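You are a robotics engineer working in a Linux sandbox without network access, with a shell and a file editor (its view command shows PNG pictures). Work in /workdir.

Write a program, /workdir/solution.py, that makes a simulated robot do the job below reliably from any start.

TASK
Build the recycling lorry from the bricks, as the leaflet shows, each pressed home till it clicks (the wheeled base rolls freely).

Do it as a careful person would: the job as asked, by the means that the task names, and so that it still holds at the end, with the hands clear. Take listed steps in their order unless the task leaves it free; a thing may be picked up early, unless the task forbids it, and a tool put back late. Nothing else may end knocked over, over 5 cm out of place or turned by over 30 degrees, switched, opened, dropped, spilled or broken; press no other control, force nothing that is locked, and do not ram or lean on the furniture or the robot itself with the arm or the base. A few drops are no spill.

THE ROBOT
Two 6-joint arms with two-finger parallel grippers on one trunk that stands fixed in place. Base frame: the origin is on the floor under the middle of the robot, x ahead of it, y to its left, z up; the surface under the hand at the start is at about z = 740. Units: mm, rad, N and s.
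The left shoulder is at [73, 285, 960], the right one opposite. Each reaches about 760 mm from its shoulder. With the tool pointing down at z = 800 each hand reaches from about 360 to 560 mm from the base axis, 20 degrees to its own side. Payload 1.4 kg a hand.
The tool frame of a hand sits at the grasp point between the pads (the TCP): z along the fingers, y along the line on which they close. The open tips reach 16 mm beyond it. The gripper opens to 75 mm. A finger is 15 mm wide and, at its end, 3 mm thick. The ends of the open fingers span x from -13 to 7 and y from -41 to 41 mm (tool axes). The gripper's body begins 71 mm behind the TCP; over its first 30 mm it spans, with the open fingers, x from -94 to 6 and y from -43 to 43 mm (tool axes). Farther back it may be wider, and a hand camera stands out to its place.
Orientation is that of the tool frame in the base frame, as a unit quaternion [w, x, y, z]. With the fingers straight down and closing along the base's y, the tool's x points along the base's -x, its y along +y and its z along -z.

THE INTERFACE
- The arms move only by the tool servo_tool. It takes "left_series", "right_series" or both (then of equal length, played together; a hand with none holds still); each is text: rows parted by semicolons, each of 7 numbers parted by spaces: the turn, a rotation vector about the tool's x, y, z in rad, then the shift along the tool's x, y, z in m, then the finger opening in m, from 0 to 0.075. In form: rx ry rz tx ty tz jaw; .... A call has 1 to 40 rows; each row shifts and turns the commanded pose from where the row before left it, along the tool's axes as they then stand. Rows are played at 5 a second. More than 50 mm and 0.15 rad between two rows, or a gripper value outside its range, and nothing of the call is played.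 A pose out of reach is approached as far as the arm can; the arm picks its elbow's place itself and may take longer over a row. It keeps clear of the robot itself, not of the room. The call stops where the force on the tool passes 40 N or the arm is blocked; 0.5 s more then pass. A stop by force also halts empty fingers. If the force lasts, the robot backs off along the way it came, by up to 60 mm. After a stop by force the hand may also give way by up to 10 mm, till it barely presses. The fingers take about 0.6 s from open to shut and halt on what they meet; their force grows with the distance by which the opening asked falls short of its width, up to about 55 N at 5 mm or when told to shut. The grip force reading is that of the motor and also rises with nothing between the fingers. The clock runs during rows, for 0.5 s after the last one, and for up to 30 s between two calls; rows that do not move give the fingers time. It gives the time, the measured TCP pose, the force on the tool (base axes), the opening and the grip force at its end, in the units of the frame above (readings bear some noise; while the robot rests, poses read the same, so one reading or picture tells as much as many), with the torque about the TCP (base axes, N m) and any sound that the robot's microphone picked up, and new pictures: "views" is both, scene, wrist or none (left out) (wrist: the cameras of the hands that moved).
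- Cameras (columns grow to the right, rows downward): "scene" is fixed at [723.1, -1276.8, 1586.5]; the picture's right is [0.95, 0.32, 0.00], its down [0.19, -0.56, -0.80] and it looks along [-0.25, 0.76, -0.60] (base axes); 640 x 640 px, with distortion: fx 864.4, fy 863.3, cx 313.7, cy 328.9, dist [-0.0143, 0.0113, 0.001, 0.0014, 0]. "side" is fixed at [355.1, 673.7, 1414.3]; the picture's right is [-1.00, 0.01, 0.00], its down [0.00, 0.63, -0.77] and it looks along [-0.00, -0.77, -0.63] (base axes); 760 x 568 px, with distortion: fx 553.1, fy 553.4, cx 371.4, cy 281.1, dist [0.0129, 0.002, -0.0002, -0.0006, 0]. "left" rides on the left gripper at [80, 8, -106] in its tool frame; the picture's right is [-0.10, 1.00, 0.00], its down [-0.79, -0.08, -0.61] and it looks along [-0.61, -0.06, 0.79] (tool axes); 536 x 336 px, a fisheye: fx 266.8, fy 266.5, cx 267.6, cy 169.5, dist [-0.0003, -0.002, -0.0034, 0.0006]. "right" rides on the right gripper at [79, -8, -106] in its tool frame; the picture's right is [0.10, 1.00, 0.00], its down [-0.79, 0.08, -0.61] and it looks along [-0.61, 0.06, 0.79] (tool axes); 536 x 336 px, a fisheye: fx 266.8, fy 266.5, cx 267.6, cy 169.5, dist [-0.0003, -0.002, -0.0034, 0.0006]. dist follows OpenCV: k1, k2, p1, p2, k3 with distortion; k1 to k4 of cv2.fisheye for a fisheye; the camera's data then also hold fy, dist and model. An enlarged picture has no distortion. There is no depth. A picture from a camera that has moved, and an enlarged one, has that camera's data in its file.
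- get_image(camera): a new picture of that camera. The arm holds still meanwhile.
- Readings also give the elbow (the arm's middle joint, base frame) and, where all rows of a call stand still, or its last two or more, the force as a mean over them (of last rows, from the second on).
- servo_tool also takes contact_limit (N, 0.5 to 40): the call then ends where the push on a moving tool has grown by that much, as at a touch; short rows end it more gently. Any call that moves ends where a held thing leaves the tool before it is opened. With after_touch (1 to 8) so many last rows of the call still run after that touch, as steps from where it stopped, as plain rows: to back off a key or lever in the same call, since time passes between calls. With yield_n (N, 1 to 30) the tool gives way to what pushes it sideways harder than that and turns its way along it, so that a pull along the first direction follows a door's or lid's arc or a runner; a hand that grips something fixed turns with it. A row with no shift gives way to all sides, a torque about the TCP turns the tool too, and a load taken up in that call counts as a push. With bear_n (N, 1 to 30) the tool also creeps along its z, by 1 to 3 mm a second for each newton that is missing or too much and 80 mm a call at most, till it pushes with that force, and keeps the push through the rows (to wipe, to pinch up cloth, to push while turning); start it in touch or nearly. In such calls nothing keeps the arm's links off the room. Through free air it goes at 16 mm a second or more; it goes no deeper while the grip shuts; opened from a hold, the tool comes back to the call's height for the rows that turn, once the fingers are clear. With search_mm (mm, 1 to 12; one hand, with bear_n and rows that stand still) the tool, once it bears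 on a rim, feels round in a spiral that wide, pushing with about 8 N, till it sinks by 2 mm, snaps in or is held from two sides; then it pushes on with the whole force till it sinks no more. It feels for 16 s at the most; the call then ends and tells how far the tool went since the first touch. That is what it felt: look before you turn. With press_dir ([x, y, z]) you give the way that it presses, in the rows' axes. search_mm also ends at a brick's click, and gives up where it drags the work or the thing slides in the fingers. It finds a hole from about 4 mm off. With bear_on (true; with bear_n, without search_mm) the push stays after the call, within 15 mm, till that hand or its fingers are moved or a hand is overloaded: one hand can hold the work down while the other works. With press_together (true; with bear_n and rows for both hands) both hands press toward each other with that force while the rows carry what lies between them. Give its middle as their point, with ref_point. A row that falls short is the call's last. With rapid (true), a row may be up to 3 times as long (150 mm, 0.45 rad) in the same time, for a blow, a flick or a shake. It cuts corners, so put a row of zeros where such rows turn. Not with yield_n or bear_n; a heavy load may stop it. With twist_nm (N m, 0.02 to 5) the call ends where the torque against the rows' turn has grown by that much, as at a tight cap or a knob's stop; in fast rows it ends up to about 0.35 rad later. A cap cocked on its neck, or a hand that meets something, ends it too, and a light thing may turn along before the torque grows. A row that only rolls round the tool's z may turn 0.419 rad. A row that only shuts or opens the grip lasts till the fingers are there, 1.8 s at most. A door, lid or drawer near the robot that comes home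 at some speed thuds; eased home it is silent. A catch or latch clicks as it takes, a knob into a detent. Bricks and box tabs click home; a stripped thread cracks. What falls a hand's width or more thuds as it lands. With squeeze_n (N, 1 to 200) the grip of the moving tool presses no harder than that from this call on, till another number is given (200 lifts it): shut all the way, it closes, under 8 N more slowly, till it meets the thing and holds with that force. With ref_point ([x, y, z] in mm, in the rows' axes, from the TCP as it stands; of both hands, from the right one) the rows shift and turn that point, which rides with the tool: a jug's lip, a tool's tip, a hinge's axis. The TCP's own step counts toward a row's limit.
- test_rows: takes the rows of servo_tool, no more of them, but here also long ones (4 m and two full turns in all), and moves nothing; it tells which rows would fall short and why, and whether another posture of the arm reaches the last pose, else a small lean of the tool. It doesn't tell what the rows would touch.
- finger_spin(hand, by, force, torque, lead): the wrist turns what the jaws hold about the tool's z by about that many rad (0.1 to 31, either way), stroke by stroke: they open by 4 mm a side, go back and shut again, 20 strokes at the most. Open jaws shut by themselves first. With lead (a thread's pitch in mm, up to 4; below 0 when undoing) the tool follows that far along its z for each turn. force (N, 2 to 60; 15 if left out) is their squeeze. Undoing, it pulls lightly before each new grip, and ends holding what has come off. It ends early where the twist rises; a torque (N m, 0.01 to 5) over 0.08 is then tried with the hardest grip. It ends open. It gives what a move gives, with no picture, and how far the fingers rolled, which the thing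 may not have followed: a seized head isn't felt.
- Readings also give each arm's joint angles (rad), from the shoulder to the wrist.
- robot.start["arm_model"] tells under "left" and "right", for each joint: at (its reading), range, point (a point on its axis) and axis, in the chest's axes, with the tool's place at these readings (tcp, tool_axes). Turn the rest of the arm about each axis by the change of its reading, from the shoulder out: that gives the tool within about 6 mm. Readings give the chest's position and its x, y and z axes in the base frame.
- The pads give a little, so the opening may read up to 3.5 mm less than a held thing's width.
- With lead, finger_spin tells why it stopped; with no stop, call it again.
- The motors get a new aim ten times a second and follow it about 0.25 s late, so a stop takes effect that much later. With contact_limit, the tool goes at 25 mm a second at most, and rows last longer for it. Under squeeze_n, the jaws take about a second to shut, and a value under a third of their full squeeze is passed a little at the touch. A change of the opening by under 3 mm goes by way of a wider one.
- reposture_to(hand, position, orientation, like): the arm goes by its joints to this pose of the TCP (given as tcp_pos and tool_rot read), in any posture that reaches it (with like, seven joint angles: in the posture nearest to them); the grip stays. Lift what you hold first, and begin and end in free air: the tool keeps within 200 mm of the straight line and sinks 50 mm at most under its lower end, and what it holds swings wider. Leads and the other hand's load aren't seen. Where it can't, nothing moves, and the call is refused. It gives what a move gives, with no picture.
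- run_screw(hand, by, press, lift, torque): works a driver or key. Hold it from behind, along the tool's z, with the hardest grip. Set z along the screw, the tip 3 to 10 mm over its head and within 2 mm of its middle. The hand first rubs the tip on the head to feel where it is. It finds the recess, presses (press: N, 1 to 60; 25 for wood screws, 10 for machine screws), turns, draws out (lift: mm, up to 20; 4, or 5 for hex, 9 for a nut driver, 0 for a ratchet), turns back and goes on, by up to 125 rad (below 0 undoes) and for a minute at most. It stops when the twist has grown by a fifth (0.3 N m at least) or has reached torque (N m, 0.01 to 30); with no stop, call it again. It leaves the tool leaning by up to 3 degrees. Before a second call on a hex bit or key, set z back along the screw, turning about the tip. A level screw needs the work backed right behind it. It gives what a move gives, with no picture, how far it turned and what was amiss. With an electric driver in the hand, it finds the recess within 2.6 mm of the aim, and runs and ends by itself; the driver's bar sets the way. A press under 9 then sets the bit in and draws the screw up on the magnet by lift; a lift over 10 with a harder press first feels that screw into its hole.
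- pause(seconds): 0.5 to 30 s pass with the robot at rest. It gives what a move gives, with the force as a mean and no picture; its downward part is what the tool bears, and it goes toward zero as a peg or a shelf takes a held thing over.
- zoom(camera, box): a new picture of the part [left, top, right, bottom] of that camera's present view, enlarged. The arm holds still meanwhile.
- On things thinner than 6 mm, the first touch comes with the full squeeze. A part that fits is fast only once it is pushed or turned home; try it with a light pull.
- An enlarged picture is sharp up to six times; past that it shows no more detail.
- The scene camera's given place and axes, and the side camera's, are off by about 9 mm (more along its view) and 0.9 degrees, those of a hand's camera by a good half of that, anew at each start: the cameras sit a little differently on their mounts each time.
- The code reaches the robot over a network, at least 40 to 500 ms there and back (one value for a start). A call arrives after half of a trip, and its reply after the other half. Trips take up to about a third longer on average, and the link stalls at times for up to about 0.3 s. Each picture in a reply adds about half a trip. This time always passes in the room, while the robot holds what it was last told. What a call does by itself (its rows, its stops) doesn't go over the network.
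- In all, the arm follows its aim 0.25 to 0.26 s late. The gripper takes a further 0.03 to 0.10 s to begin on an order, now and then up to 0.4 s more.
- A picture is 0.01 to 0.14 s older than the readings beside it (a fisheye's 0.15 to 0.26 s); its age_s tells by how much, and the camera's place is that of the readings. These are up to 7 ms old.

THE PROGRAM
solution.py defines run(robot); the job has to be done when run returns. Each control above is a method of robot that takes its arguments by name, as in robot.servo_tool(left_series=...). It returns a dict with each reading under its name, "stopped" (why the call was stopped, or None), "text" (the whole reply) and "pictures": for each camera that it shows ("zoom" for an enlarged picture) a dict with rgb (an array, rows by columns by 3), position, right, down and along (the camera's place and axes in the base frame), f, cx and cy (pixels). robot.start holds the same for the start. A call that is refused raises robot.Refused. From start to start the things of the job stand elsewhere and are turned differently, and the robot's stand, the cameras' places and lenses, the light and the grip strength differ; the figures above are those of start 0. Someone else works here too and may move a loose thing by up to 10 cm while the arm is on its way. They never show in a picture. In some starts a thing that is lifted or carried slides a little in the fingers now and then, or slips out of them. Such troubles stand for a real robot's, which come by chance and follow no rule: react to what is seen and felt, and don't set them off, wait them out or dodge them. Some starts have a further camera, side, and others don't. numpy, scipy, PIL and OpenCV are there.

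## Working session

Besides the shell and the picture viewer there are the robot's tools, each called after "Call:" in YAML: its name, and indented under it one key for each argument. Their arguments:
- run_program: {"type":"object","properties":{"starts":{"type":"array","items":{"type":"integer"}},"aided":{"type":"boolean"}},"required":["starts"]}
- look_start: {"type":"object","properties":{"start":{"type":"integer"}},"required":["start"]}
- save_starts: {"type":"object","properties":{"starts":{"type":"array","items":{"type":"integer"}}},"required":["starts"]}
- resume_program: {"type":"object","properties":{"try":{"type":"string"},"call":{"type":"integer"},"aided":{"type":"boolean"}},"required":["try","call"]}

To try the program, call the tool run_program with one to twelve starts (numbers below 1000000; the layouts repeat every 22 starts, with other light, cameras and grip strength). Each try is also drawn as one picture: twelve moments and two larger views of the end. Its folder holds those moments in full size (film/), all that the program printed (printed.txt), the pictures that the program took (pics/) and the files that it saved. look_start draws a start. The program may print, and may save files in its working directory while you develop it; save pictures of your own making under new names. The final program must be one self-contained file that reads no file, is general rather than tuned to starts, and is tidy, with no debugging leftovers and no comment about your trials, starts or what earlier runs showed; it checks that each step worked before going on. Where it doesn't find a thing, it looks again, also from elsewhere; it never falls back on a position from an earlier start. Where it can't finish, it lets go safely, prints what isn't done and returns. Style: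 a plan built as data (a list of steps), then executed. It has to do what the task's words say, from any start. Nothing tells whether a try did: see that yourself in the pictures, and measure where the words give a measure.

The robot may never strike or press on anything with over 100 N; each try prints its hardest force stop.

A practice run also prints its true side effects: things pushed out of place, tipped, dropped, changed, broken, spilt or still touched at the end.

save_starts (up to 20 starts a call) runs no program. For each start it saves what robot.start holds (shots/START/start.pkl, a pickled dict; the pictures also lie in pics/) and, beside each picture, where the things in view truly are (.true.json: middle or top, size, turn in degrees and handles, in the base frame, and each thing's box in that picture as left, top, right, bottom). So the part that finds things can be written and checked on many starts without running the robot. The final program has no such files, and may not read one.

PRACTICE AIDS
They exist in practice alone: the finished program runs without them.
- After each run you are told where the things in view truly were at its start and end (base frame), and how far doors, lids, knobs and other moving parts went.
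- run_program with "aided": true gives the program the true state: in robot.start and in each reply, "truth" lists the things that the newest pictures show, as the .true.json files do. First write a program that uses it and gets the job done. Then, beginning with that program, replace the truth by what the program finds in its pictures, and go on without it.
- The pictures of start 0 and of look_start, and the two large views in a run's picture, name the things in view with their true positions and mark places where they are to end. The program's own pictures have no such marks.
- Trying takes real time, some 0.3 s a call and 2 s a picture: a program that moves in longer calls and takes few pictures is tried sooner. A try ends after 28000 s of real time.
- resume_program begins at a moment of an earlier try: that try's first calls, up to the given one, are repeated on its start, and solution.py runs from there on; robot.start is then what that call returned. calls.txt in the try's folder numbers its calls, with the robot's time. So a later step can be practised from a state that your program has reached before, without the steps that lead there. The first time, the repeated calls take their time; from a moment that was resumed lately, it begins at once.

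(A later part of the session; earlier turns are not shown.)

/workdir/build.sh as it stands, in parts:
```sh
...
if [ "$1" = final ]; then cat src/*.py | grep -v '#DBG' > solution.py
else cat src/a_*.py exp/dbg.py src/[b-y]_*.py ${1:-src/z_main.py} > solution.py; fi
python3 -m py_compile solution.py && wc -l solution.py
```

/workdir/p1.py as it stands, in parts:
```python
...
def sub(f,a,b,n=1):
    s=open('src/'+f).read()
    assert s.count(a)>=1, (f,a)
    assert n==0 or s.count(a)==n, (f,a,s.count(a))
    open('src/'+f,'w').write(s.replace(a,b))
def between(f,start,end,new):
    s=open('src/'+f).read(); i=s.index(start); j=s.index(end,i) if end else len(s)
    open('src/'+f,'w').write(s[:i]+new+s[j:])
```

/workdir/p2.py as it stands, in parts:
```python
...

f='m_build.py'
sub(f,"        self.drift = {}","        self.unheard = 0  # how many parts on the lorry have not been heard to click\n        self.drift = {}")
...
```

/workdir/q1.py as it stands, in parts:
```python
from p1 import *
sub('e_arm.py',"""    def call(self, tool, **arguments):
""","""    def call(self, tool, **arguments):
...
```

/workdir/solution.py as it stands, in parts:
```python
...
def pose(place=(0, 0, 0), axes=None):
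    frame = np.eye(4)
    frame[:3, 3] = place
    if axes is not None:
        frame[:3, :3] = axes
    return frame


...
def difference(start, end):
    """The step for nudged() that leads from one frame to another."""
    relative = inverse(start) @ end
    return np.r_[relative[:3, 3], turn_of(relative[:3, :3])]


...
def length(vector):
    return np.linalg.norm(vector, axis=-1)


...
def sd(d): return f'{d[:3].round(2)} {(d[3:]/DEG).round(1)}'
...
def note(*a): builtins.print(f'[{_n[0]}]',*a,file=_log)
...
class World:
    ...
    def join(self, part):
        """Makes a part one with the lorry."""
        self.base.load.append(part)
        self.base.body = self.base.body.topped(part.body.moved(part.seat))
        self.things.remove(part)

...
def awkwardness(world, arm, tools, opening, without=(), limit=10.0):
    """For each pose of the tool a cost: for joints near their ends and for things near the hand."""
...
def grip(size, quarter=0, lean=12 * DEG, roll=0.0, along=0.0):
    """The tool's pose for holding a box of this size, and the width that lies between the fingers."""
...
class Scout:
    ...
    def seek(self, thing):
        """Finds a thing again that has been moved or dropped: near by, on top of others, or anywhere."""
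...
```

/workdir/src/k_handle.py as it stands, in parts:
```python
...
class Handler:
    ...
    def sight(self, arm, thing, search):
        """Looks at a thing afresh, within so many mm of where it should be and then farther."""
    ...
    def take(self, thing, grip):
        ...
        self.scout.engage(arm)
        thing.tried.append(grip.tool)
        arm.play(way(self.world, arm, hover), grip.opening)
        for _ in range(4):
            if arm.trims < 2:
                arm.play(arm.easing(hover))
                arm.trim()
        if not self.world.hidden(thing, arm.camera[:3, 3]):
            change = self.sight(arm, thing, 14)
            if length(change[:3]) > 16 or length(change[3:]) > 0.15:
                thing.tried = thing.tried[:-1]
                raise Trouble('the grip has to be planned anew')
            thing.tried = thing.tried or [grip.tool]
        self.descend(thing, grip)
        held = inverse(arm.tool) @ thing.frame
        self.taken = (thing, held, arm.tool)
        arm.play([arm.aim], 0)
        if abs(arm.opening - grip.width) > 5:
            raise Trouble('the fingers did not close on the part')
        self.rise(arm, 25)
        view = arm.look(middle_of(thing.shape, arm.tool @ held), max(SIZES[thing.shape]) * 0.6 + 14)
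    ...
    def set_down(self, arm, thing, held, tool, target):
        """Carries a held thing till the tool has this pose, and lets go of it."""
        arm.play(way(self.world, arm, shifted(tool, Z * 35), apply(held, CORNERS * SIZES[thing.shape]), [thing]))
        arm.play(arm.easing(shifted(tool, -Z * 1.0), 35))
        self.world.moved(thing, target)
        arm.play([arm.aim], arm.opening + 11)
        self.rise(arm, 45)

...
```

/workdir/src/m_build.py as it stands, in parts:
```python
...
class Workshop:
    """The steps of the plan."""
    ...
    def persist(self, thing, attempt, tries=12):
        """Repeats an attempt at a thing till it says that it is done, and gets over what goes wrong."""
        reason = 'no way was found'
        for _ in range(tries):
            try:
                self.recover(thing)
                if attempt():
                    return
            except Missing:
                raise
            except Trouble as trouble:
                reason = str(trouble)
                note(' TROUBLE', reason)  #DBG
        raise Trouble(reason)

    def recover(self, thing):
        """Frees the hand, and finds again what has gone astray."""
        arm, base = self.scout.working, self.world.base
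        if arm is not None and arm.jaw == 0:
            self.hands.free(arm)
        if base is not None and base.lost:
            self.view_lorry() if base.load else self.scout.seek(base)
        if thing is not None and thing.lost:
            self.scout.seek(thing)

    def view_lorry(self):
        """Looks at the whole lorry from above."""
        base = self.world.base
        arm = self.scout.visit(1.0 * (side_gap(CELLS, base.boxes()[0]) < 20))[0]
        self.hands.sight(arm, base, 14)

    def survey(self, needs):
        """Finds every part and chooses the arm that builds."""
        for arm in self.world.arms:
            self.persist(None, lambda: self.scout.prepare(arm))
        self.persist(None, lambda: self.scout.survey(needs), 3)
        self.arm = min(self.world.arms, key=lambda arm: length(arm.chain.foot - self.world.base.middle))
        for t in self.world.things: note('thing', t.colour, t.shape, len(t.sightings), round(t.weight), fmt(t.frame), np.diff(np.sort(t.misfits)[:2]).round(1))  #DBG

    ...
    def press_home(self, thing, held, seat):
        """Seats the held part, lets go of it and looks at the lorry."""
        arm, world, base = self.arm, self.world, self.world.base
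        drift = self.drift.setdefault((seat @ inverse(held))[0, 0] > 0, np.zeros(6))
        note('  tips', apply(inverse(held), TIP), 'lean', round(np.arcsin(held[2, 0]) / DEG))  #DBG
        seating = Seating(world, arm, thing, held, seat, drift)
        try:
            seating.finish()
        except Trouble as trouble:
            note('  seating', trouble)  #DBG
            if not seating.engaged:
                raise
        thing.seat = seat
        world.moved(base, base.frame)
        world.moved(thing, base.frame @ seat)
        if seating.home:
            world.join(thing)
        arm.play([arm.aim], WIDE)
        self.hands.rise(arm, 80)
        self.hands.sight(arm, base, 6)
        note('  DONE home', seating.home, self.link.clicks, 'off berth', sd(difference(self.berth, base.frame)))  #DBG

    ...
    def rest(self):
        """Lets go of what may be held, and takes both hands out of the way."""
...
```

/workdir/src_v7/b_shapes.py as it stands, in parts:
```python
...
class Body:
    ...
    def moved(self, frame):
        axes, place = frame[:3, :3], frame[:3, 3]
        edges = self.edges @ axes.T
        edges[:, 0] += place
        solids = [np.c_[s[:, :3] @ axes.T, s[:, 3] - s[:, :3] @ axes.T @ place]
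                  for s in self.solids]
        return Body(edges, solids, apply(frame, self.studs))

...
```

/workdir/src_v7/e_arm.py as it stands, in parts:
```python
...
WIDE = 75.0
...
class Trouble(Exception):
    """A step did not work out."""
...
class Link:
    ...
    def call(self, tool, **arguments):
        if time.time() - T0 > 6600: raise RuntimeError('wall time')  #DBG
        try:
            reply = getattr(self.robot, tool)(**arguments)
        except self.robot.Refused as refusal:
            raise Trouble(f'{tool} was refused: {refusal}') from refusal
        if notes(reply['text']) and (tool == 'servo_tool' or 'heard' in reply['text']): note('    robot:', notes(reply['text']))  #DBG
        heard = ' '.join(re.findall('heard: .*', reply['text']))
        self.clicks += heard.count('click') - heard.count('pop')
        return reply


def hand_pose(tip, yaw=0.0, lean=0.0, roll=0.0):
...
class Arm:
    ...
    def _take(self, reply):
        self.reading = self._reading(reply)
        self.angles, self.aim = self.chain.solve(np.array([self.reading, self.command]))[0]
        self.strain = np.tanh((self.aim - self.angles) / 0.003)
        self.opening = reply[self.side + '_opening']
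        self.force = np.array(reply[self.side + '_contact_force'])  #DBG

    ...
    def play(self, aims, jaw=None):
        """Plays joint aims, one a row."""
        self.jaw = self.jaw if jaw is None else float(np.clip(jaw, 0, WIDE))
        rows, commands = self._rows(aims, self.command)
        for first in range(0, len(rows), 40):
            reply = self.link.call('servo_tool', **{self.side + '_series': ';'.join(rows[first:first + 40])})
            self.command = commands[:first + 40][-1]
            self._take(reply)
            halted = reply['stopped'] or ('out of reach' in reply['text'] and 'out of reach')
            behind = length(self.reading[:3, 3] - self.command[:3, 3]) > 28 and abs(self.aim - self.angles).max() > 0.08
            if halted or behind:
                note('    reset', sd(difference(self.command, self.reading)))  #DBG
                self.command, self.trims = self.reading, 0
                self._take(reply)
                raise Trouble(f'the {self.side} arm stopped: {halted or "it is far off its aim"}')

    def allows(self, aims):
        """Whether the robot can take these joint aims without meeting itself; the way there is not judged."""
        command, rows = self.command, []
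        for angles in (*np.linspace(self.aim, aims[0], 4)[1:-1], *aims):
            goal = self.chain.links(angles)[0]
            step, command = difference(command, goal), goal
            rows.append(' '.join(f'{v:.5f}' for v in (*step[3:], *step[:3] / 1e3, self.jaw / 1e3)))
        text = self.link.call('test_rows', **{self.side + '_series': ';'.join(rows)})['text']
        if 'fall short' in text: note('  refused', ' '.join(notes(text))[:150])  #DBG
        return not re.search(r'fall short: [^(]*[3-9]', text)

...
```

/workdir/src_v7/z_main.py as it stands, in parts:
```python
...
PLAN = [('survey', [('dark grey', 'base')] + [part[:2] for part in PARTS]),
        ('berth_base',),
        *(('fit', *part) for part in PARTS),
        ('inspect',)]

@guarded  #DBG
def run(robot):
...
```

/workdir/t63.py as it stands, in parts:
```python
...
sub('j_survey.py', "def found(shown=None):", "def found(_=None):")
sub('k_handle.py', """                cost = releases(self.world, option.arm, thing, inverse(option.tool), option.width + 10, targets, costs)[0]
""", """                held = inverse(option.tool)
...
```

```bash
cd /workdir; python3 - <<'E'
from p1 import *
sub('e_arm.py', "    def allows(self, aims):", '''    def open(self, opening=WIDE):
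        """Opens the fingers where the hand is; an arm that is under strain may need another go."""
        for _ in range(2):
            with contextlib.suppress(Trouble):
                return self.play([self.aim], opening)
        self.play([self.aim], opening)

    def allows(self, aims):''')
sub('k_handle.py', "arm.play([arm.aim], arm.opening + 11)", "arm.open(arm.opening + 11)")
sub('k_handle.py', "arm.play([arm.aim], WIDE)", "arm.open()")
sub('m_build.py', "arm.play([arm.aim], WIDE)", "arm.open()", 2)
sub('k_handle.py', """            change = self.sight(arm, thing, 14)
            if length(change[:3]) > 16 or length(change[3:]) > 0.15:
""", """            change = self.sight(arm, thing, 14)
            cost = awkwardness(self.world, arm, np.array([thing.frame @ grip.tool]), grip.opening, [thing])[0]
            note('  grip cost', round(grip.cost, 1), round(cost, 1))  #DBG
            if length(change[:3]) > (4 if cost > grip.cost + 3 else 16) or length(change[3:]) > 0.15:
""")
sub('m_build.py', "self.view_lorry() if base.load else self.scout.seek(base)", "self.seek_lorry() if base.load else self.scout.seek(base)")
sub('m_build.py', "    def survey(self, needs):", '''    def seek_lorry(self):
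        """Looks for the lorry where it was, and then wherever it may have rolled."""
        base, frame = self.world.base, self.world.base.frame
        for distance in (0, 130, -130, 260, -260):
            self.world.moved(base, frame @ pose(X * distance))
            with contextlib.suppress(Trouble):
                return self.view_lorry()
        self.world.moved(base, frame)
        raise Trouble('the lorry is nowhere to be seen')

    def survey(self, needs):''')
E
diff -r src src_v7 | grep '^<' | wc -l; ./build.sh final; python3 lint.py; awk 'length>120' solution.py; cat src/b_shapes.py | head -60
```

```text
35
2344 solution.py
undefined set()
attr never read set()


# ------------------------------------------------------------------ shapes of the parts

PITCH, PLAY, BEVEL = 16.0, 0.25, 0.15
BRICK, PLATE = 19.2, 6.4
STUD_HEIGHT, STUD_OUTER, STUD_INNER = 4.15, 4.6, 2.92
BASE_DECK, BASE_BELLY = 32.0, 21.7


class Body:
    """Convex solids and hollow studs, with points along their edges."""

    def __init__(self, edges, solids, studs):
        self.edges = edges  # a row holds a point, its tangent and the normals of two faces
        self.solids = solids  # each an array of planes: n . x + d <= 0 inside
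        self.studs = studs  # the middle of each stud's foot

    def moved(self, frame):
        axes, place = frame[:3, :3], frame[:3, 3]
        edges = self.edges @ axes.T
        edges[:, 0] += place
        solids = [np.c_[s[:, :3] @ axes.T, s[:, 3] - s[:, :3] @ axes.T @ place]
                  for s in self.solids]
        return Body(edges, solids, apply(frame, self.studs))

    def topped(self, other):
        """This body with another set on top of it, less the studs which that covers."""
        def free(points):
            planes = other.solids[0]
            return (points @ planes[:, :3].T + planes[:, 3]).max(axis=1) > -0.5

        return Body(np.r_[self.edges[free(self.edges[:, 0])], other.edges], self.solids + other.solids,
                    np.r_[self.studs[free(self.studs + 2 * Z)], other.studs])

    def hides(self, points, eye, margin=-0.25):
        """Which points the solids, grown by the margin, hide from the eye."""
        hidden = np.zeros(len(points), bool)
        for planes in self.solids:
            here = points @ planes[:, :3].T + planes[:, 3] - margin
            rise = (eye - points) @ planes[:, :3].T
            cut = -here / np.where(np.abs(rise) < 1e-9, 1e-9, rise)
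            enter = np.where(rise <= -1e-9, cut, 0).max(axis=1)
            leave = np.where(rise > -1e-9, cut, 1).min(axis=1)
            hidden |= enter < leave
        return hidden

    def visible(self, edges, eye):
        """Those of its edge points that an eye at this place sees."""
        sight = eye - edges[:, 0]
        facing = np.einsum('nij,nj->ni', edges[:, 2:], unit(sight)).max(axis=1) > 0.05
        edges, sight = edges[facing], sight[facing]
        points = edges[:, 0]
        hidden = self.hides(points, eye)
        if len(self.studs):
            climb = self.studs[:, 2] + STUD_HEIGHT - points[:, 2:]
            near = (climb > 0.5) & (climb < 30)
            for drop in (0.0, STUD_HEIGHT / 2):
                share = np.maximum(climb - drop, 0) / np.maximum(sight[:, 2:], 1e-3)
                dx = points[:, :1] + share * sight[:, :1] - self.studs[:, 0]
```

```bash
cd /workdir; grep -n "stop\|heard\|thud" runs/033_start184/calls.txt | cut -c1-200 | head -8; sed -n 300,303p runs/033_start184/calls.txt | cut -c1-250; cat runs/033_start184/printed.txt; grep -c thud runs/033_*/log.txt; cat src/f_spot.py src/g_identify.py src/d_chain.py | grep -n "#\|\"\"\"" | cut -c1-170
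```

```text
300 468.1 s zoom
301 472.7 s servo_tool
302 472.9 s zoom
303 474.8 s servo_tool
The lorry is built.
runs/033_start177/log.txt:0
runs/033_start179/log.txt:0
runs/033_start180/log.txt:0
runs/033_start181/log.txt:0
runs/033_start182/log.txt:0
runs/033_start183/log.txt:0
runs/033_start184/log.txt:1
runs/033_start185/log.txt:0
runs/033_start187/log.txt:0
runs/033_start193/log.txt:0
runs/033_start195/log.txt:0
runs/033_start196/log.txt:0
3:# ------------------------------------------------------------------ spotting things in a whole picture
5:TABLE, BOARD = 740.0, 749.0  # the heights of the two surfaces
6:AREA = np.array([[120, -820], [760, 520]])  # the part of the room in which things are sought
10:    """A hand camera's whole picture, to be redrawn from above."""
17:        """The picture on a level between two corners (rows run along y), and where it is valid.
19:        It has so many pixels to 4 mm."""
30:        """Places that look like a part or like the base on that ground: strength, kind, place and yaw."""
59:    """For small parts and for the base: the best match at each cell (2 mm) and its yaw."""
93:# ------------------------------------------------------------------ telling what a thing is
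100:FALLEN = {'base': UPRIGHT, 'tile': UPRIGHT + ON_SIDE}  # those that are not sought any way up
112:    """How much more of a body's outline the picture bears out than chance would."""
117:    """The shapes that the colour at a hint allows."""
130:    """The evidence, score, shape and pose (camera frame) of the best explanation for a hint."""
155:    """Of a plain part's pose and that with its studs at the other end, the one which the picture bears out.
157:    Seen end on, the near end shows their rings or not; seen from the side, they stand out at the far end or not."""
167:        if len(rings): note('  rings', round(eye[2], 2), len(rings), round(rings.mean(), 2))  #DBG
174:    note('  bumps', round(eye[2], 2), stud, gap)  #DBG
179:    """How badly each colour explains a seen one, lit more or less brightly, with gloss and mirrored wood."""
191:    """Points spread over the inner part of one of a part's faces."""
198:    """The unlikeness of each colour on a part's upward face and, if one shows well, on a side."""
208:    """How well the colours on top of the lorry bear out its pose, on the scale of evidence()."""
220:    """Studs repeat, so a fit of the base may be some studs out: tries the places beside it."""
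225:        if margin: note('    slots', (weights - weights[0]).round(), round(weights[0]))  #DBG
233:# ------------------------------------------------------------------ an arm's joints
235:JOINTS = [0, 1, 3, 4, 5, 6]  # the entries of the readings that belong to real joints
239:    """The kinematics of one arm: a swivel, three joints in one upright plane, and a wrist."""
256:        """The tool's pose, and a point and the direction of each joint's axis."""
266:        """The tool's pose for each of many sets of joint angles."""
276:        """How a place that rides with the tool shifts and turns with each joint."""
281:        """The joint angles nearest to one pose or many, and the room (rad) left to a limit."""
```

```bash
cd /workdir; python3 - <<'E'
from p1 import *
between('e_arm.py', "            halted = reply['stopped']", "    def open(", """            fault = reply['stopped'] and re.split(r' \\(|;', reply['stopped'].split(': ')[-1])[0]
            if not fault and 'out of reach' in reply['text']:
                fault = 'its aim is out of reach'
            lag = length(self.reading[:3, 3] - self.command[:3, 3])
            if fault or (lag > 28 and abs(self.aim - self.angles).max() > 0.08):
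                note('    reset', sd(difference(self.command, self.reading)))  #DBG
                self.command, self.trims = self.reading, 0
                self._take(reply)
                raise Trouble(f'the {self.side} arm stopped: {fault or "it is far off its aim"}')

""")
sub('e_arm.py', "        self.clicks += heard.count('click') - heard.count('pop')\n", "        self.clicks += heard.count('click') - heard.count('pop')\n        if 'thud' in heard:\n            print('A thud was heard.')\n")
sub('m_build.py', """            except Trouble as trouble:
                reason = str(trouble)
""", """            except (Trouble, np.linalg.LinAlgError) as trouble:
                reason = str(trouble)
                print(f'Setback: {reason}.')
""")
between('z_main.py', "@guarded", None, '''def title(step):
    return ' '.join(word for word in step if isinstance(word, str))


@guarded  #DBG
def run(robot):
    workshop = Workshop(robot)
    steps = list(PLAN)
    try:
        while steps:
            name, *arguments = steps[0]
            getattr(workshop, name)(*arguments)
            print('Done:', title(steps.pop(0)))
        print('The lorry is built.')
    except Exception as fault:
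        note(traceback.format_exc())  #DBG
        print(f'Stopped: {fault}.')
        print('Not done:', ', '.join(map(title, steps)))
    workshop.rest()
''')
E
cat src/z_main.py | tail -22; ./build.sh final; python3 lint.py; awk 'length>120' solution.py; grep -h "stopped in row" runs/03*/log.txt | sed 's/.*stopped in row [0-9]*//' | cut -c1-150 | sed 's/at [0-9]* N/at X N/' | sort | uniq -c | sort -rn | head; python3 - <<'E'
import re
for s in ["stopped in row 6 (right hand): the force on the tool passed its limit at 40 N (the readings are from after the stop); the commanded pose is now the measured one","stopped in row 4 (right hand): the held thing left the tool; the commanded pose is now the measured one", "blocked", "x: ; y"]:
    print(repr(re.split(r' \(|;', s.split(': ')[-1])[0]))
E
```

```text
        ('inspect',)]


def title(step):
    return ' '.join(word for word in step if isinstance(word, str))


@guarded  #DBG
def run(robot):
    workshop = Workshop(robot)
    steps = list(PLAN)
    try:
        while steps:
            name, *arguments = steps[0]
            getattr(workshop, name)(*arguments)
            print('Done:', title(steps.pop(0)))
        print('The lorry is built.')
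    except Exception as fault:
        note(traceback.format_exc())  #DBG
        print(f'Stopped: {fault}.')
        print('Not done:', ', '.join(map(title, steps)))
    workshop.rest()
2352 solution.py
undefined set()
attr never read set()
     71  (right hand): the force on the tool passed its limit at X N (the readings are from after the stop); the commanded pose is now the measured one']
      3  (right hand): the force on the tool passed its limit at X N (the readings are from after the stop); the commanded pose is now the measured one
      3  (left hand): the force on the tool passed its limit at X N (the readings are from after the stop); the commanded pose is now the measured one']
      3  (left hand): the force on the tool passed its limit at X N (the readings are from after the stop); the commanded pose is now the measured one
      1  (right hand): the held thing left the tool; the commanded pose is now the measured one']
      1  (right hand): the held thing left the tool; the commanded pose is now the measured one
'the force on the tool passed its limit at 40 N'
'the held thing left the tool'
'blocked'
''
```

```bash
cd /workdir; python3 - <<'E'
from p1 import *
between('e_arm.py', "            fault = reply['stopped'] and", "    def open(", """            lag = length(self.reading[:3, 3] - self.command[:3, 3])
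            behind = lag > 28 and abs(self.aim - self.angles).max() > 0.08
            if reply['stopped'] or behind or 'out of reach' in reply['text']:
                note('    reset', sd(difference(self.command, self.reading)))  #DBG
                self.command, self.trims = self.reading, 0
                self._take(reply)
                raise Trouble((reply['stopped'] or f'the {self.side} arm has not got to its aim').split(';')[0])

""")
E
./build.sh final; python3 lint.py; awk 'length>120' solution.py; grep -n "note(\|show(\|DBG\|time\." solution.py; rm -rf src_v8; cp -r src src_v8; cp solution.py final_v8.py; python3 - <<'E'
import ast
s=open('/workdir/solution.py').read()
# smoke test: construct with a saved start
import pickle
g={}; exec(compile(s,'s','exec'),g)
class R:
    class Refused(Exception): pass
    start=pickle.load(open('/workdir/shots/0/start.pkl','rb'))
    def servo_tool(self,**k): raise self.Refused('test')
    def test_rows(self,**k): return {'text':''}
    def zoom(self,**k): raise self.Refused('test')
import io,contextlib
b=io.StringIO()
with contextlib.redirect_stdout(b): g['run'](R())
print(b.getvalue()[-600:])
E
```

```text
2350 solution.py
undefined set()
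attr never read set()
ervo_tool was refused: test.
Setback: servo_tool was refused: test.
Setback: servo_tool was refused: test.
Setback: servo_tool was refused: test.
Setback: servo_tool was refused: test.
Setback: servo_tool was refused: test.
Stopped: servo_tool was refused: test.
Not done: survey, berth_base, fit green brick, fit red brick, fit yellow brick, fit blue brick, fit white brick, fit black brick, fit green brick, fit red brick, fit yellow brick, fit blue brick, fit light blue brick, fit orange slope, fit grey tile, fit grey tile, fit grey tile, fit grey tile, fit white plate, fit orange bar, inspect
```

Call:
run_program:
  starts: [176,178,186,188,189,190,191,192,194,197,202,207]

```text
start 176: the program ran to its end; ended at 1843 s after 814 calls; force stops 4, the hardest at 40 N; side effects: none; picture: runs/034_start176/film.png
truly, at the start (base frame, mm): dark grey wheeled base middle [448.0, -276.0, 767.0], turned -108.0 degrees; blue two-by-three brick middle [333.0, 296.0, 752.0], turned 35.0 degrees; yellow two-by-three brick middle [294.0, -305.0, 761.0], turned -124.0 degrees; red two-by-three brick middle [349.0, -89.0, 761.0], turned 79.0 degrees; green two-by-three brick middle [356.0, 92.0, 761.0], turned -116.0 degrees; black two-by-three brick middle [289.0, 175.0, 761.0], turned 54.0 degrees; white two-by-three brick middle [508.0, -99.0, 761.0], turned 15.0 degrees; blue two-by-three brick middle [513.0, 25.0, 761.0], turned 54.0 degrees; yellow two-by-three brick middle [297.0, 21.0, 761.0], turned -91.0 degrees; red two-by-three brick middle [406.0, 23.0, 761.0], turned 96.0 degrees; green two-by-three brick middle [465.0, 102.0, 761.0], turned -166.0 degrees; orange two-by-three sloped brick middle [293.0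, -656.0, 752.0], turned 120.0 degrees; light blue two-by-three brick middle [250.0, -151.0, 760.0], turned -80.0 degrees; grey two-by-three building tile middle [382.0, -663.0, 743.0], turned -58.0 degrees; grey two-by-three building tile middle [406.0, -485.0, 752.0], turned 87.0 degrees; grey two-by-three building tile middle [220.0, -564.0, 748.0], turned 108.0 degrees
truly, at the end (base frame, mm): dark grey wheeled base middle [425.0, -315.0, 767.0], turned -89.0 degrees; blue two-by-three brick middle [426.0, -363.0, 812.0], turned 2.0 degrees; yellow two-by-three brick middle [425.0, -331.0, 793.0], turned 1.0 degrees; red two-by-three brick middle [425.0, -299.0, 793.0], turned -179.0 degrees; green two-by-three brick middle [424.0, -267.0, 793.0], turned -179.0 degrees; black two-by-three brick middle [427.0, -395.0, 793.0], turned -179.0 degrees; white two-by-three brick middle [423.0, -235.0, 793.0], turned -179.0 degrees; blue two-by-three brick middle [426.0, -363.0, 793.0], turned 1.0 degrees; yellow two-by-three brick middle [425.0, -330.0, 812.0], turned 2.0 degrees; red two-by-three brick middle [425.0, -299.0, 812.0], turned -179.0 degrees; green two-by-three brick middle [424.0, -267.0, 812.0], turned -179.0 degrees; orange two-by-three sloped brick middle [427.0, -395.0, 812.0], turned -89.0 degrees; light blue two-by-three brick middle [423.0, -235.0, 812.0], turned -179.0 degrees; grey two-by-three building tile middle [426.0, -363.0, 823.0], turned 1.0 degrees; grey two-by-three building tile middle [424.0, -267.0, 823.0], turned -179.0 degrees; grey two-by-three building tile middle [425.0, -330.0, 823.0], turned 2.0 degrees
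Done: survey
Done: berth_base
Done: fit green brick
Setback: the red brick is not where it was.
Done: fit red brick
Done: fit yellow brick
Done: fit blue brick
Done: fit white brick
Done: fit black brick
Done: fit green brick
Done: fit red brick
Done: fit yellow brick
Done: fit blue brick
Done: fit light blue brick
Done: fit orange slope
Done: fit grey tile
Done: fit grey tile
Done: fit grey tile
Done: fit grey tile
Done: fit white plate
Done: fit orange bar
Done: inspect
The lorry is built.

start 178: the program ran to its end; ended at 1501 s after 802 calls; force stops 1, the hardest at 40 N; side effects: none; picture: runs/034_start178/film.png
truly, at the start (base frame, mm): dark grey wheeled base middle [524.0, -271.0, 767.0], turned -110.0 degrees; blue two-by-three brick middle [553.0, 71.0, 761.0], turned -69.0 degrees; yellow two-by-three brick middle [362.0, -311.0, 761.0], turned 56.0 degrees; red two-by-three brick middle [279.0, -338.0, 758.0], turned -20.0 degrees; green two-by-three brick middle [274.0, 86.0, 757.0], turned -63.0 degrees; black two-by-three brick middle [477.0, 160.0, 761.0], turned -179.0 degrees; white two-by-three brick middle [296.0, 198.0, 760.0], turned 57.0 degrees; blue two-by-three brick middle [552.0, 129.0, 761.0], turned -6.0 degrees; yellow two-by-three brick middle [543.0, -17.0, 761.0], turned -87.0 degrees; red two-by-three brick middle [309.0, -219.0, 761.0], turned -86.0 degrees; green two-by-three brick middle [299.0, -93.0, 760.0], turned 136.0 degrees; orange two-by-three sloped brick middle [514.0, -413.0, 761.0], turned -85.0 degrees; light blue two-by-three brick middle [550.0, -124.0, 761.0], turned 160.0 degrees; grey two-by-three building tile middle [329.0, -589.0, 752.0], turned 21.0 degrees; grey two-by-three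 building tile middle [332.0, -667.0, 743.0], turned 27.0 degrees; grey two-by-three building tile middle [510.0, -468.0, 752.0], turned 87.0 degrees
truly, at the end (base frame, mm): dark grey wheeled base middle [457.0, -312.0, 767.0], turned -89.0 degrees; blue two-by-three brick middle [458.0, -360.0, 793.0], turned -178.0 degrees; yellow two-by-three brick middle [458.0, -328.0, 793.0], turned -179.0 degrees; red two-by-three brick middle [457.0, -296.0, 812.0], turned 2.0 degrees; green two-by-three brick middle [456.0, -264.0, 812.0], turned 2.0 degrees; black two-by-three brick middle [459.0, -392.0, 793.0], turned 2.0 degrees; white two-by-three brick middle [455.0, -232.0, 793.0], turned 1.0 degrees; blue two-by-three brick middle [458.0, -360.0, 812.0], turned 2.0 degrees; yellow two-by-three brick middle [458.0, -328.0, 812.0], turned 2.0 degrees; red two-by-three brick middle [457.0, -296.0, 793.0], turned 1.0 degrees; green two-by-three brick middle [456.0, -264.0, 793.0], turned -179.0 degrees; orange two-by-three sloped brick middle [459.0, -392.0, 812.0], turned -88.0 degrees; light blue two-by-three brick middle [455.0, -232.0, 812.0], turned 2.0 degrees; grey two-by-three building tile middle [458.0, -328.0, 823.0], turned -178.0 degrees; grey two-by-three building tile middle [458.0, -360.0, 823.0], turned -178.0 degrees; grey two-by-three building tile middle [457.0, -296.0, 823.0], turned -178.0 degrees
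Done: survey
Done: berth_base
Done: fit green brick
Done: fit red brick
Done: fit yellow brick
Done: fit blue brick
Done: fit white brick
Done: fit black brick
Done: fit green brick
Done: fit red brick
Done: fit yellow brick
Done: fit blue brick
Done: fit light blue brick
Done: fit orange slope
Done: fit grey tile
Done: fit grey tile
Done: fit grey tile
Setback: the grey tile has slid too far in the fingers.
Done: fit grey tile
Done: fit white plate
Done: fit orange bar
Done: inspect
The lorry is built.

start 186: the program ran to its end; ended at 2076 s after 859 calls; force stops 1, the hardest at 40 N; side effects: none; picture: runs/034_start186/film.png
truly, at the start (base frame, mm): dark grey wheeled base middle [535.0, -222.0, 767.0], turned -89.0 degrees; blue two-by-three brick middle [553.0, 213.0, 757.0], turned 20.0 degrees; yellow two-by-three brick middle [314.0, -268.0, 756.0], turned -67.0 degrees; red two-by-three brick middle [326.0, -502.0, 758.0], turned 55.0 degrees; green two-by-three brick middle [336.0, 260.0, 752.0], turned 171.0 degrees; black two-by-three brick middle [434.0, -75.0, 761.0], turned 102.0 degrees; white two-by-three brick middle [318.0, -166.0, 757.0], turned 159.0 degrees; blue two-by-three brick middle [461.0, -164.0, 761.0], turned 102.0 degrees; yellow two-by-three brick middle [572.0, 30.0, 761.0], turned -37.0 degrees; red two-by-three brick middle [394.0, -170.0, 761.0], turned -52.0 degrees; green two-by-three brick middle [435.0, 68.0, 761.0], turned -36.0 degrees; orange two-by-three sloped brick middle [540.0, -458.0, 761.0], turned 134.0 degrees; light blue two-by-three brick middle [319.0, 50.0, 757.0], turned -31.0 degrees; grey two-by-three building tile middle [580.0, -384.0, 752.0], turned -172.0 degrees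; grey two-by-three building tile middle [455.0, -378.0, 752.0], turned 143.0 degrees; grey two-by-three building tile middle [478.0, -456.0, 752.0], turned -98.0 degrees
truly, at the end (base frame, mm): dark grey wheeled base middle [418.0, -233.0, 767.0], turned -82.0 degrees; blue two-by-three brick middle [424.0, -280.0, 812.0], turned 8.0 degrees; yellow two-by-three brick middle [420.0, -249.0, 793.0], turned 7.0 degrees; red two-by-three brick middle [416.0, -217.0, 793.0], turned -173.0 degrees; green two-by-three brick middle [411.0, -185.0, 812.0], turned -173.0 degrees; black two-by-three brick middle [428.0, -312.0, 793.0], turned -172.0 degrees; white two-by-three brick middle [407.0, -153.0, 793.0], turned 8.0 degrees; blue two-by-three brick middle [424.0, -280.0, 793.0], turned -172.0 degrees; yellow two-by-three brick middle [420.0, -249.0, 812.0], turned 8.0 degrees; red two-by-three brick middle [416.0, -217.0, 812.0], turned 7.0 degrees; green two-by-three brick middle [411.0, -185.0, 793.0], turned 7.0 degrees; orange two-by-three sloped brick middle [428.0, -312.0, 812.0], turned -82.0 degrees; light blue two-by-three brick middle [407.0, -153.0, 812.0], turned -173.0 degrees; grey two-by-three building tile middle [416.0, -217.0, 823.0], turned 8.0 degrees; grey two-by-three building tile middle [412.0, -185.0, 823.0], turned -172.0 degrees; grey two-by-three building tile middle [420.0, -249.0, 823.0], turned 8.0 degrees
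Done: survey
Done: berth_base
Done: fit green brick
Done: fit red brick
Done: fit yellow brick
Done: fit blue brick
Done: fit white brick
Setback: the black brick is not where it was.
Done: fit black brick
Done: fit green brick
Done: fit red brick
Done: fit yellow brick
Done: fit blue brick
Done: fit light blue brick
Done: fit orange slope
Done: fit grey tile
Setback: the grey tile does not find its studs.
Done: fit grey tile
Done: fit grey tile
Setback: the grip has to be planned anew.
Done: fit grey tile
Done: fit white plate
Done: fit orange bar
Done: inspect
The lorry is built.

start 188: the program ran to its end; ended at 1777 s after 805 calls; force stops 2, the hardest at 40 N; side effects: none; picture: runs/034_start188/film.png
truly, at the start (base frame, mm): dark grey wheeled base middle [485.0, -172.0, 767.0], turned -89.0 degrees; blue two-by-three brick middle [594.0, 50.0, 757.0], turned 90.0 degrees; yellow two-by-three brick middle [464.0, -302.0, 761.0], turned 175.0 degrees; red two-by-three brick middle [313.0, -189.0, 761.0], turned 51.0 degrees; green two-by-three brick middle [486.0, 202.0, 761.0], turned -174.0 degrees; black two-by-three brick middle [503.0, -9.0, 761.0], turned -91.0 degrees; white two-by-three brick middle [551.0, 231.0, 761.0], turned -41.0 degrees; blue two-by-three brick middle [380.0, 72.0, 761.0], turned -98.0 degrees; yellow two-by-three brick middle [268.0, -73.0, 757.0], turned -46.0 degrees; red two-by-three brick middle [420.0, 265.0, 757.0], turned 33.0 degrees; green two-by-three brick middle [269.0, 80.0, 757.0], turned 9.0 degrees; orange two-by-three sloped brick middle [394.0, -210.0, 761.0], turned 72.0 degrees; light blue two-by-three brick middle [318.0, 234.0, 761.0], turned 142.0 degrees; grey two-by-three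 building tile middle [275.0, -525.0, 749.0], turned -70.0 degrees; grey two-by-three building tile middle [288.0, -444.0, 751.0], turned 165.0 degrees; grey two-by-three building tile middle [449.0, -390.0, 752.0], turned 97.0 degrees
truly, at the end (base frame, mm): dark grey wheeled base middle [476.0, -173.0, 767.0], turned -75.0 degrees; blue two-by-three brick middle [489.0, -219.0, 793.0], turned -165.0 degrees; yellow two-by-three brick middle [480.0, -188.0, 793.0], turned -165.0 degrees; red two-by-three brick middle [472.0, -157.0, 793.0], turned -165.0 degrees; green two-by-three brick middle [463.0, -126.0, 812.0], turned -165.0 degrees; black two-by-three brick middle [497.0, -250.0, 793.0], turned 15.0 degrees; white two-by-three brick middle [455.0, -96.0, 793.0], turned -165.0 degrees; blue two-by-three brick middle [489.0, -219.0, 812.0], turned 15.0 degrees; yellow two-by-three brick middle [480.0, -188.0, 812.0], turned 15.0 degrees; red two-by-three brick middle [472.0, -157.0, 812.0], turned -165.0 degrees; green two-by-three brick middle [463.0, -126.0, 793.0], turned 15.0 degrees; orange two-by-three sloped brick middle [497.0, -250.0, 812.0], turned -75.0 degrees; light blue two-by-three brick middle [455.0, -96.0, 812.0], turned 15.0 degrees; grey two-by-three building tile middle [489.0, -219.0, 823.0], turned 15.0 degrees; grey two-by-three building tile middle [480.0, -188.0, 823.0], turned 15.0 degrees; grey two-by-three building tile middle [472.0, -157.0, 823.0], turned -164.0 degrees
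Done: survey
Done: berth_base
Done: fit green brick
Done: fit red brick
Done: fit yellow brick
Done: fit blue brick
Done: fit white brick
Done: fit black brick
Done: fit green brick
Done: fit red brick
Done: fit yellow brick
Done: fit blue brick
Done: fit light blue brick
Done: fit orange slope
Done: fit grey tile
Done: fit grey tile
Done: fit grey tile
Done: fit grey tile
Done: fit white plate
Done: fit orange bar
Done: inspect
The lorry is built.

start 189: the program ran to its end; ended at 1904 s after 875 calls; force stops 3, the hardest at 40 N; side effects: none; picture: runs/034_start189/film.png
truly, at the start (base frame, mm): dark grey wheeled base middle [535.0, -122.0, 767.0], turned -89.0 degrees; blue two-by-three brick middle [522.0, 175.0, 761.0], turned -172.0 degrees; yellow two-by-three brick middle [445.0, -51.0, 761.0], turned -156.0 degrees; red two-by-three brick middle [311.0, 28.0, 756.0], turned 177.0 degrees; green two-by-three brick middle [316.0, 298.0, 756.0], turned 120.0 degrees; black two-by-three brick middle [588.0, 262.0, 761.0], turned -26.0 degrees; white two-by-three brick middle [546.0, 106.0, 761.0], turned 95.0 degrees; blue two-by-three brick middle [320.0, 177.0, 756.0], turned 88.0 degrees; yellow two-by-three brick middle [390.0, 127.0, 761.0], turned 71.0 degrees; red two-by-three brick middle [495.0, 343.0, 752.0], turned 29.0 degrees; green two-by-three brick middle [648.0, 15.0, 756.0], turned 90.0 degrees; orange two-by-three sloped brick middle [522.0, -285.0, 761.0], turned -178.0 degrees; light blue two-by-three brick middle [600.0, 85.0, 761.0], turned -109.0 degrees; grey two-by-three building tile middle [539.0, -483.0, 752.0], turned 36.0 degrees; grey two-by-three building tile middle [386.0, -228.0,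 752.0], turned 97.0 degrees; grey two-by-three building tile middle [352.0, -53.0, 752.0], turned 22.0 degrees
truly, at the end (base frame, mm): dark grey wheeled base middle [458.0, -197.0, 767.0], turned -74.0 degrees; blue two-by-three brick middle [471.0, -243.0, 793.0], turned -164.0 degrees; yellow two-by-three brick middle [463.0, -212.0, 793.0], turned -164.0 degrees; red two-by-three brick middle [454.0, -181.0, 793.0], turned -164.0 degrees; green two-by-three brick middle [445.0, -151.0, 812.0], turned -164.0 degrees; black two-by-three brick middle [480.0, -274.0, 793.0], turned 16.0 degrees; white two-by-three brick middle [437.0, -120.0, 793.0], turned 16.0 degrees; blue two-by-three brick middle [471.0, -243.0, 812.0], turned 16.0 degrees; yellow two-by-three brick middle [463.0, -212.0, 812.0], turned -165.0 degrees; red two-by-three brick middle [454.0, -181.0, 812.0], turned 16.0 degrees; green two-by-three brick middle [445.0, -151.0, 793.0], turned -164.0 degrees; orange two-by-three sloped brick middle [480.0, -274.0, 812.0], turned -74.0 degrees; light blue two-by-three brick middle [437.0, -120.0, 812.0], turned -164.0 degrees; grey two-by-three building tile middle [471.0, -243.0, 823.0], turned -164.0 degrees; grey two-by-three building tile middle [445.0, -151.0, 823.0], turned -164.0 degrees; grey two-by-three building tile middle [463.0, -212.0, 823.0], turned 15.0 degrees
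Done: survey
Done: berth_base
Done: fit green brick
Done: fit red brick
Done: fit yellow brick
Done: fit blue brick
Done: fit white brick
Done: fit black brick
Done: fit green brick
Done: fit red brick
Done: fit yellow brick
Done: fit blue brick
Done: fit light blue brick
Done: fit orange slope
Done: fit grey tile
Done: fit grey tile
Done: fit grey tile
Done: fit grey tile
Done: fit white plate
Done: fit orange bar
Done: inspect
The lorry is built.

start 190: the program ran to its end; ended at 2027 s after 996 calls; force stops 1, the hardest at 40 N; side effects: none; picture: runs/034_start190/film.png
truly, at the start (base frame, mm): dark grey wheeled base middle [435.0, -122.0, 767.0], turned -89.0 degrees; blue two-by-three brick middle [351.0, 150.0, 761.0], turned 128.0 degrees; yellow two-by-three brick middle [443.0, -329.0, 761.0], turned 22.0 degrees; red two-by-three brick middle [247.0, -97.0, 760.0], turned -50.0 degrees; green two-by-three brick middle [383.0, 280.0, 761.0], turned -168.0 degrees; black two-by-three brick middle [220.0, 289.0, 756.0], turned -109.0 degrees; white two-by-three brick middle [526.0, -26.0, 761.0], turned 12.0 degrees; blue two-by-three brick middle [513.0, 225.0, 761.0], turned -177.0 degrees; yellow two-by-three brick middle [488.0, 90.0, 761.0], turned -43.0 degrees; red two-by-three brick middle [269.0, 83.0, 761.0], turned -138.0 degrees; green two-by-three brick middle [220.0, 174.0, 757.0], turned -61.0 degrees; orange two-by-three sloped brick middle [292.0, -537.0, 752.0], turned -99.0 degrees; light blue two-by-three brick middle [285.0, 227.0, 761.0], turned -83.0 degrees; grey two-by-three building tile middle [360.0, -519.0, 743.0], turned -178.0 degrees; grey two-by-three building tile middle [243.0, -411.0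, 751.0], turned -93.0 degrees; grey two-by-three building tile middle [250.0, -228.0, 752.0], turned -9.0 degrees
truly, at the end (base frame, mm): dark grey wheeled base middle [394.0, -163.0, 767.0], turned -75.0 degrees; blue two-by-three brick middle [407.0, -210.0, 793.0], turned -165.0 degrees; yellow two-by-three brick middle [398.0, -179.0, 793.0], turned -165.0 degrees; red two-by-three brick middle [390.0, -148.0, 793.0], turned 15.0 degrees; green two-by-three brick middle [381.0, -117.0, 812.0], turned -165.0 degrees; black two-by-three brick middle [415.0, -241.0, 793.0], turned 15.0 degrees; white two-by-three brick middle [373.0, -86.0, 793.0], turned -165.0 degrees; blue two-by-three brick middle [407.0, -210.0, 812.0], turned 15.0 degrees; yellow two-by-three brick middle [398.0, -179.0, 812.0], turned 15.0 degrees; red two-by-three brick middle [390.0, -148.0, 812.0], turned -165.0 degrees; green two-by-three brick middle [381.0, -117.0, 793.0], turned 15.0 degrees; orange two-by-three sloped brick middle [415.0, -241.0, 812.0], turned -75.0 degrees; light blue two-by-three brick middle [373.0, -86.0, 812.0], turned 15.0 degrees; grey two-by-three building tile middle [407.0, -210.0, 823.0], turned -165.0 degrees; grey two-by-three building tile middle [398.0, -179.0, 823.0], turned 15.0 degrees; grey two-by-three building tile middle [390.0, -148.0, 823.0], turned 15.0 degrees
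Done: survey
Done: berth_base
Done: fit green brick
Done: fit red brick
Done: fit yellow brick
Done: fit blue brick
Done: fit white brick
Done: fit black brick
Done: fit green brick
Done: fit red brick
Done: fit yellow brick
Done: fit blue brick
Done: fit light blue brick
Done: fit orange slope
Setback: the grey tile is not in the hand as it should be.
Setback: the grey tile is not in the hand as it should be.
Done: fit grey tile
Done: fit grey tile
Done: fit grey tile
Setback: the grey tile has slid too far in the fingers.
Setback: the grey tile has slid too far in the fingers.
Done: fit grey tile
Setback: the fingers did not get down beside the part.
Setback: the fingers did not get down beside the part.
Setback: the fingers did not get down beside the part.
Setback: the fingers did not get down beside the part.
Setback: the fingers did not get down beside the part.
Setback: the fingers did not get down beside the part.
Setback: the fingers did not get down beside the part.
Setback: the fingers did not get down beside the part.
Setback: the fingers did not get down beside the part.
Done: fit white plate
Done: fit orange bar
Done: inspect
The lorry is built.

start 191: the program ran to its end; ended at 1467 s after 763 calls; force stops 0; side effects: none; picture: runs/034_start191/film.png
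truly, at the start (base frame, mm): dark grey wheeled base middle [589.0, -122.0, 767.0], turned -91.0 degrees; blue two-by-three brick middle [619.0, 118.0, 761.0], turned -146.0 degrees; yellow two-by-three brick middle [380.0, -201.0, 761.0], turned -161.0 degrees; red two-by-three brick middle [394.0, -269.0, 761.0], turned 94.0 degrees; green two-by-three brick middle [359.0, 81.0, 760.0], turned 171.0 degrees; black two-by-three brick middle [477.0, -8.0, 761.0], turned 34.0 degrees; white two-by-three brick middle [321.0, -130.0, 756.0], turned -141.0 degrees; blue two-by-three brick middle [430.0, -137.0, 761.0], turned -26.0 degrees; yellow two-by-three brick middle [484.0, 61.0, 761.0], turned 73.0 degrees; red two-by-three brick middle [399.0, -70.0, 761.0], turned 174.0 degrees; green two-by-three brick middle [493.0, 219.0, 757.0], turned 42.0 degrees; orange two-by-three sloped brick middle [452.0, -512.0, 761.0], turned -174.0 degrees; light blue two-by-three brick middle [622.0, 43.0, 761.0], turned -157.0 degrees; grey two-by-three building tile middle [438.0, -573.0, 752.0], turned -8.0 degrees; grey two-by-three building tile middle [548.0, -396.0, 752.0], turned -144.0 degrees; grey two-by-three building tile middle [331.0, -568.0, 749.0], turned 125.0 degrees
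truly, at the end (base frame, mm): dark grey wheeled base middle [463.0, -247.0, 767.0], turned -83.0 degrees; blue two-by-three brick middle [468.0, -295.0, 812.0], turned 7.0 degrees; yellow two-by-three brick middle [465.0, -263.0, 793.0], turned -173.0 degrees; red two-by-three brick middle [461.0, -231.0, 793.0], turned -173.0 degrees; green two-by-three brick middle [457.0, -199.0, 793.0], turned -173.0 degrees; black two-by-three brick middle [472.0, -326.0, 793.0], turned 7.0 degrees; white two-by-three brick middle [453.0, -168.0, 793.0], turned 7.0 degrees; blue two-by-three brick middle [468.0, -295.0, 793.0], turned 7.0 degrees; yellow two-by-three brick middle [465.0, -263.0, 812.0], turned 7.0 degrees; red two-by-three brick middle [461.0, -231.0, 812.0], turned -173.0 degrees; green two-by-three brick middle [457.0, -199.0, 812.0], turned 7.0 degrees; orange two-by-three sloped brick middle [472.0, -326.0, 812.0], turned -83.0 degrees; light blue two-by-three brick middle [453.0, -168.0, 812.0], turned 7.0 degrees; grey two-by-three building tile middle [465.0, -263.0, 823.0], turned -173.0 degrees; grey two-by-three building tile middle [457.0, -199.0, 823.0], turned -173.0 degrees; grey two-by-three building tile middle [469.0, -295.0, 823.0], turned 7.0 degrees
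Done: survey
Done: berth_base
Done: fit green brick
Done: fit red brick
Done: fit yellow brick
Done: fit blue brick
Done: fit white brick
Done: fit black brick
Done: fit green brick
Done: fit red brick
Done: fit yellow brick
Done: fit blue brick
Done: fit light blue brick
Done: fit orange slope
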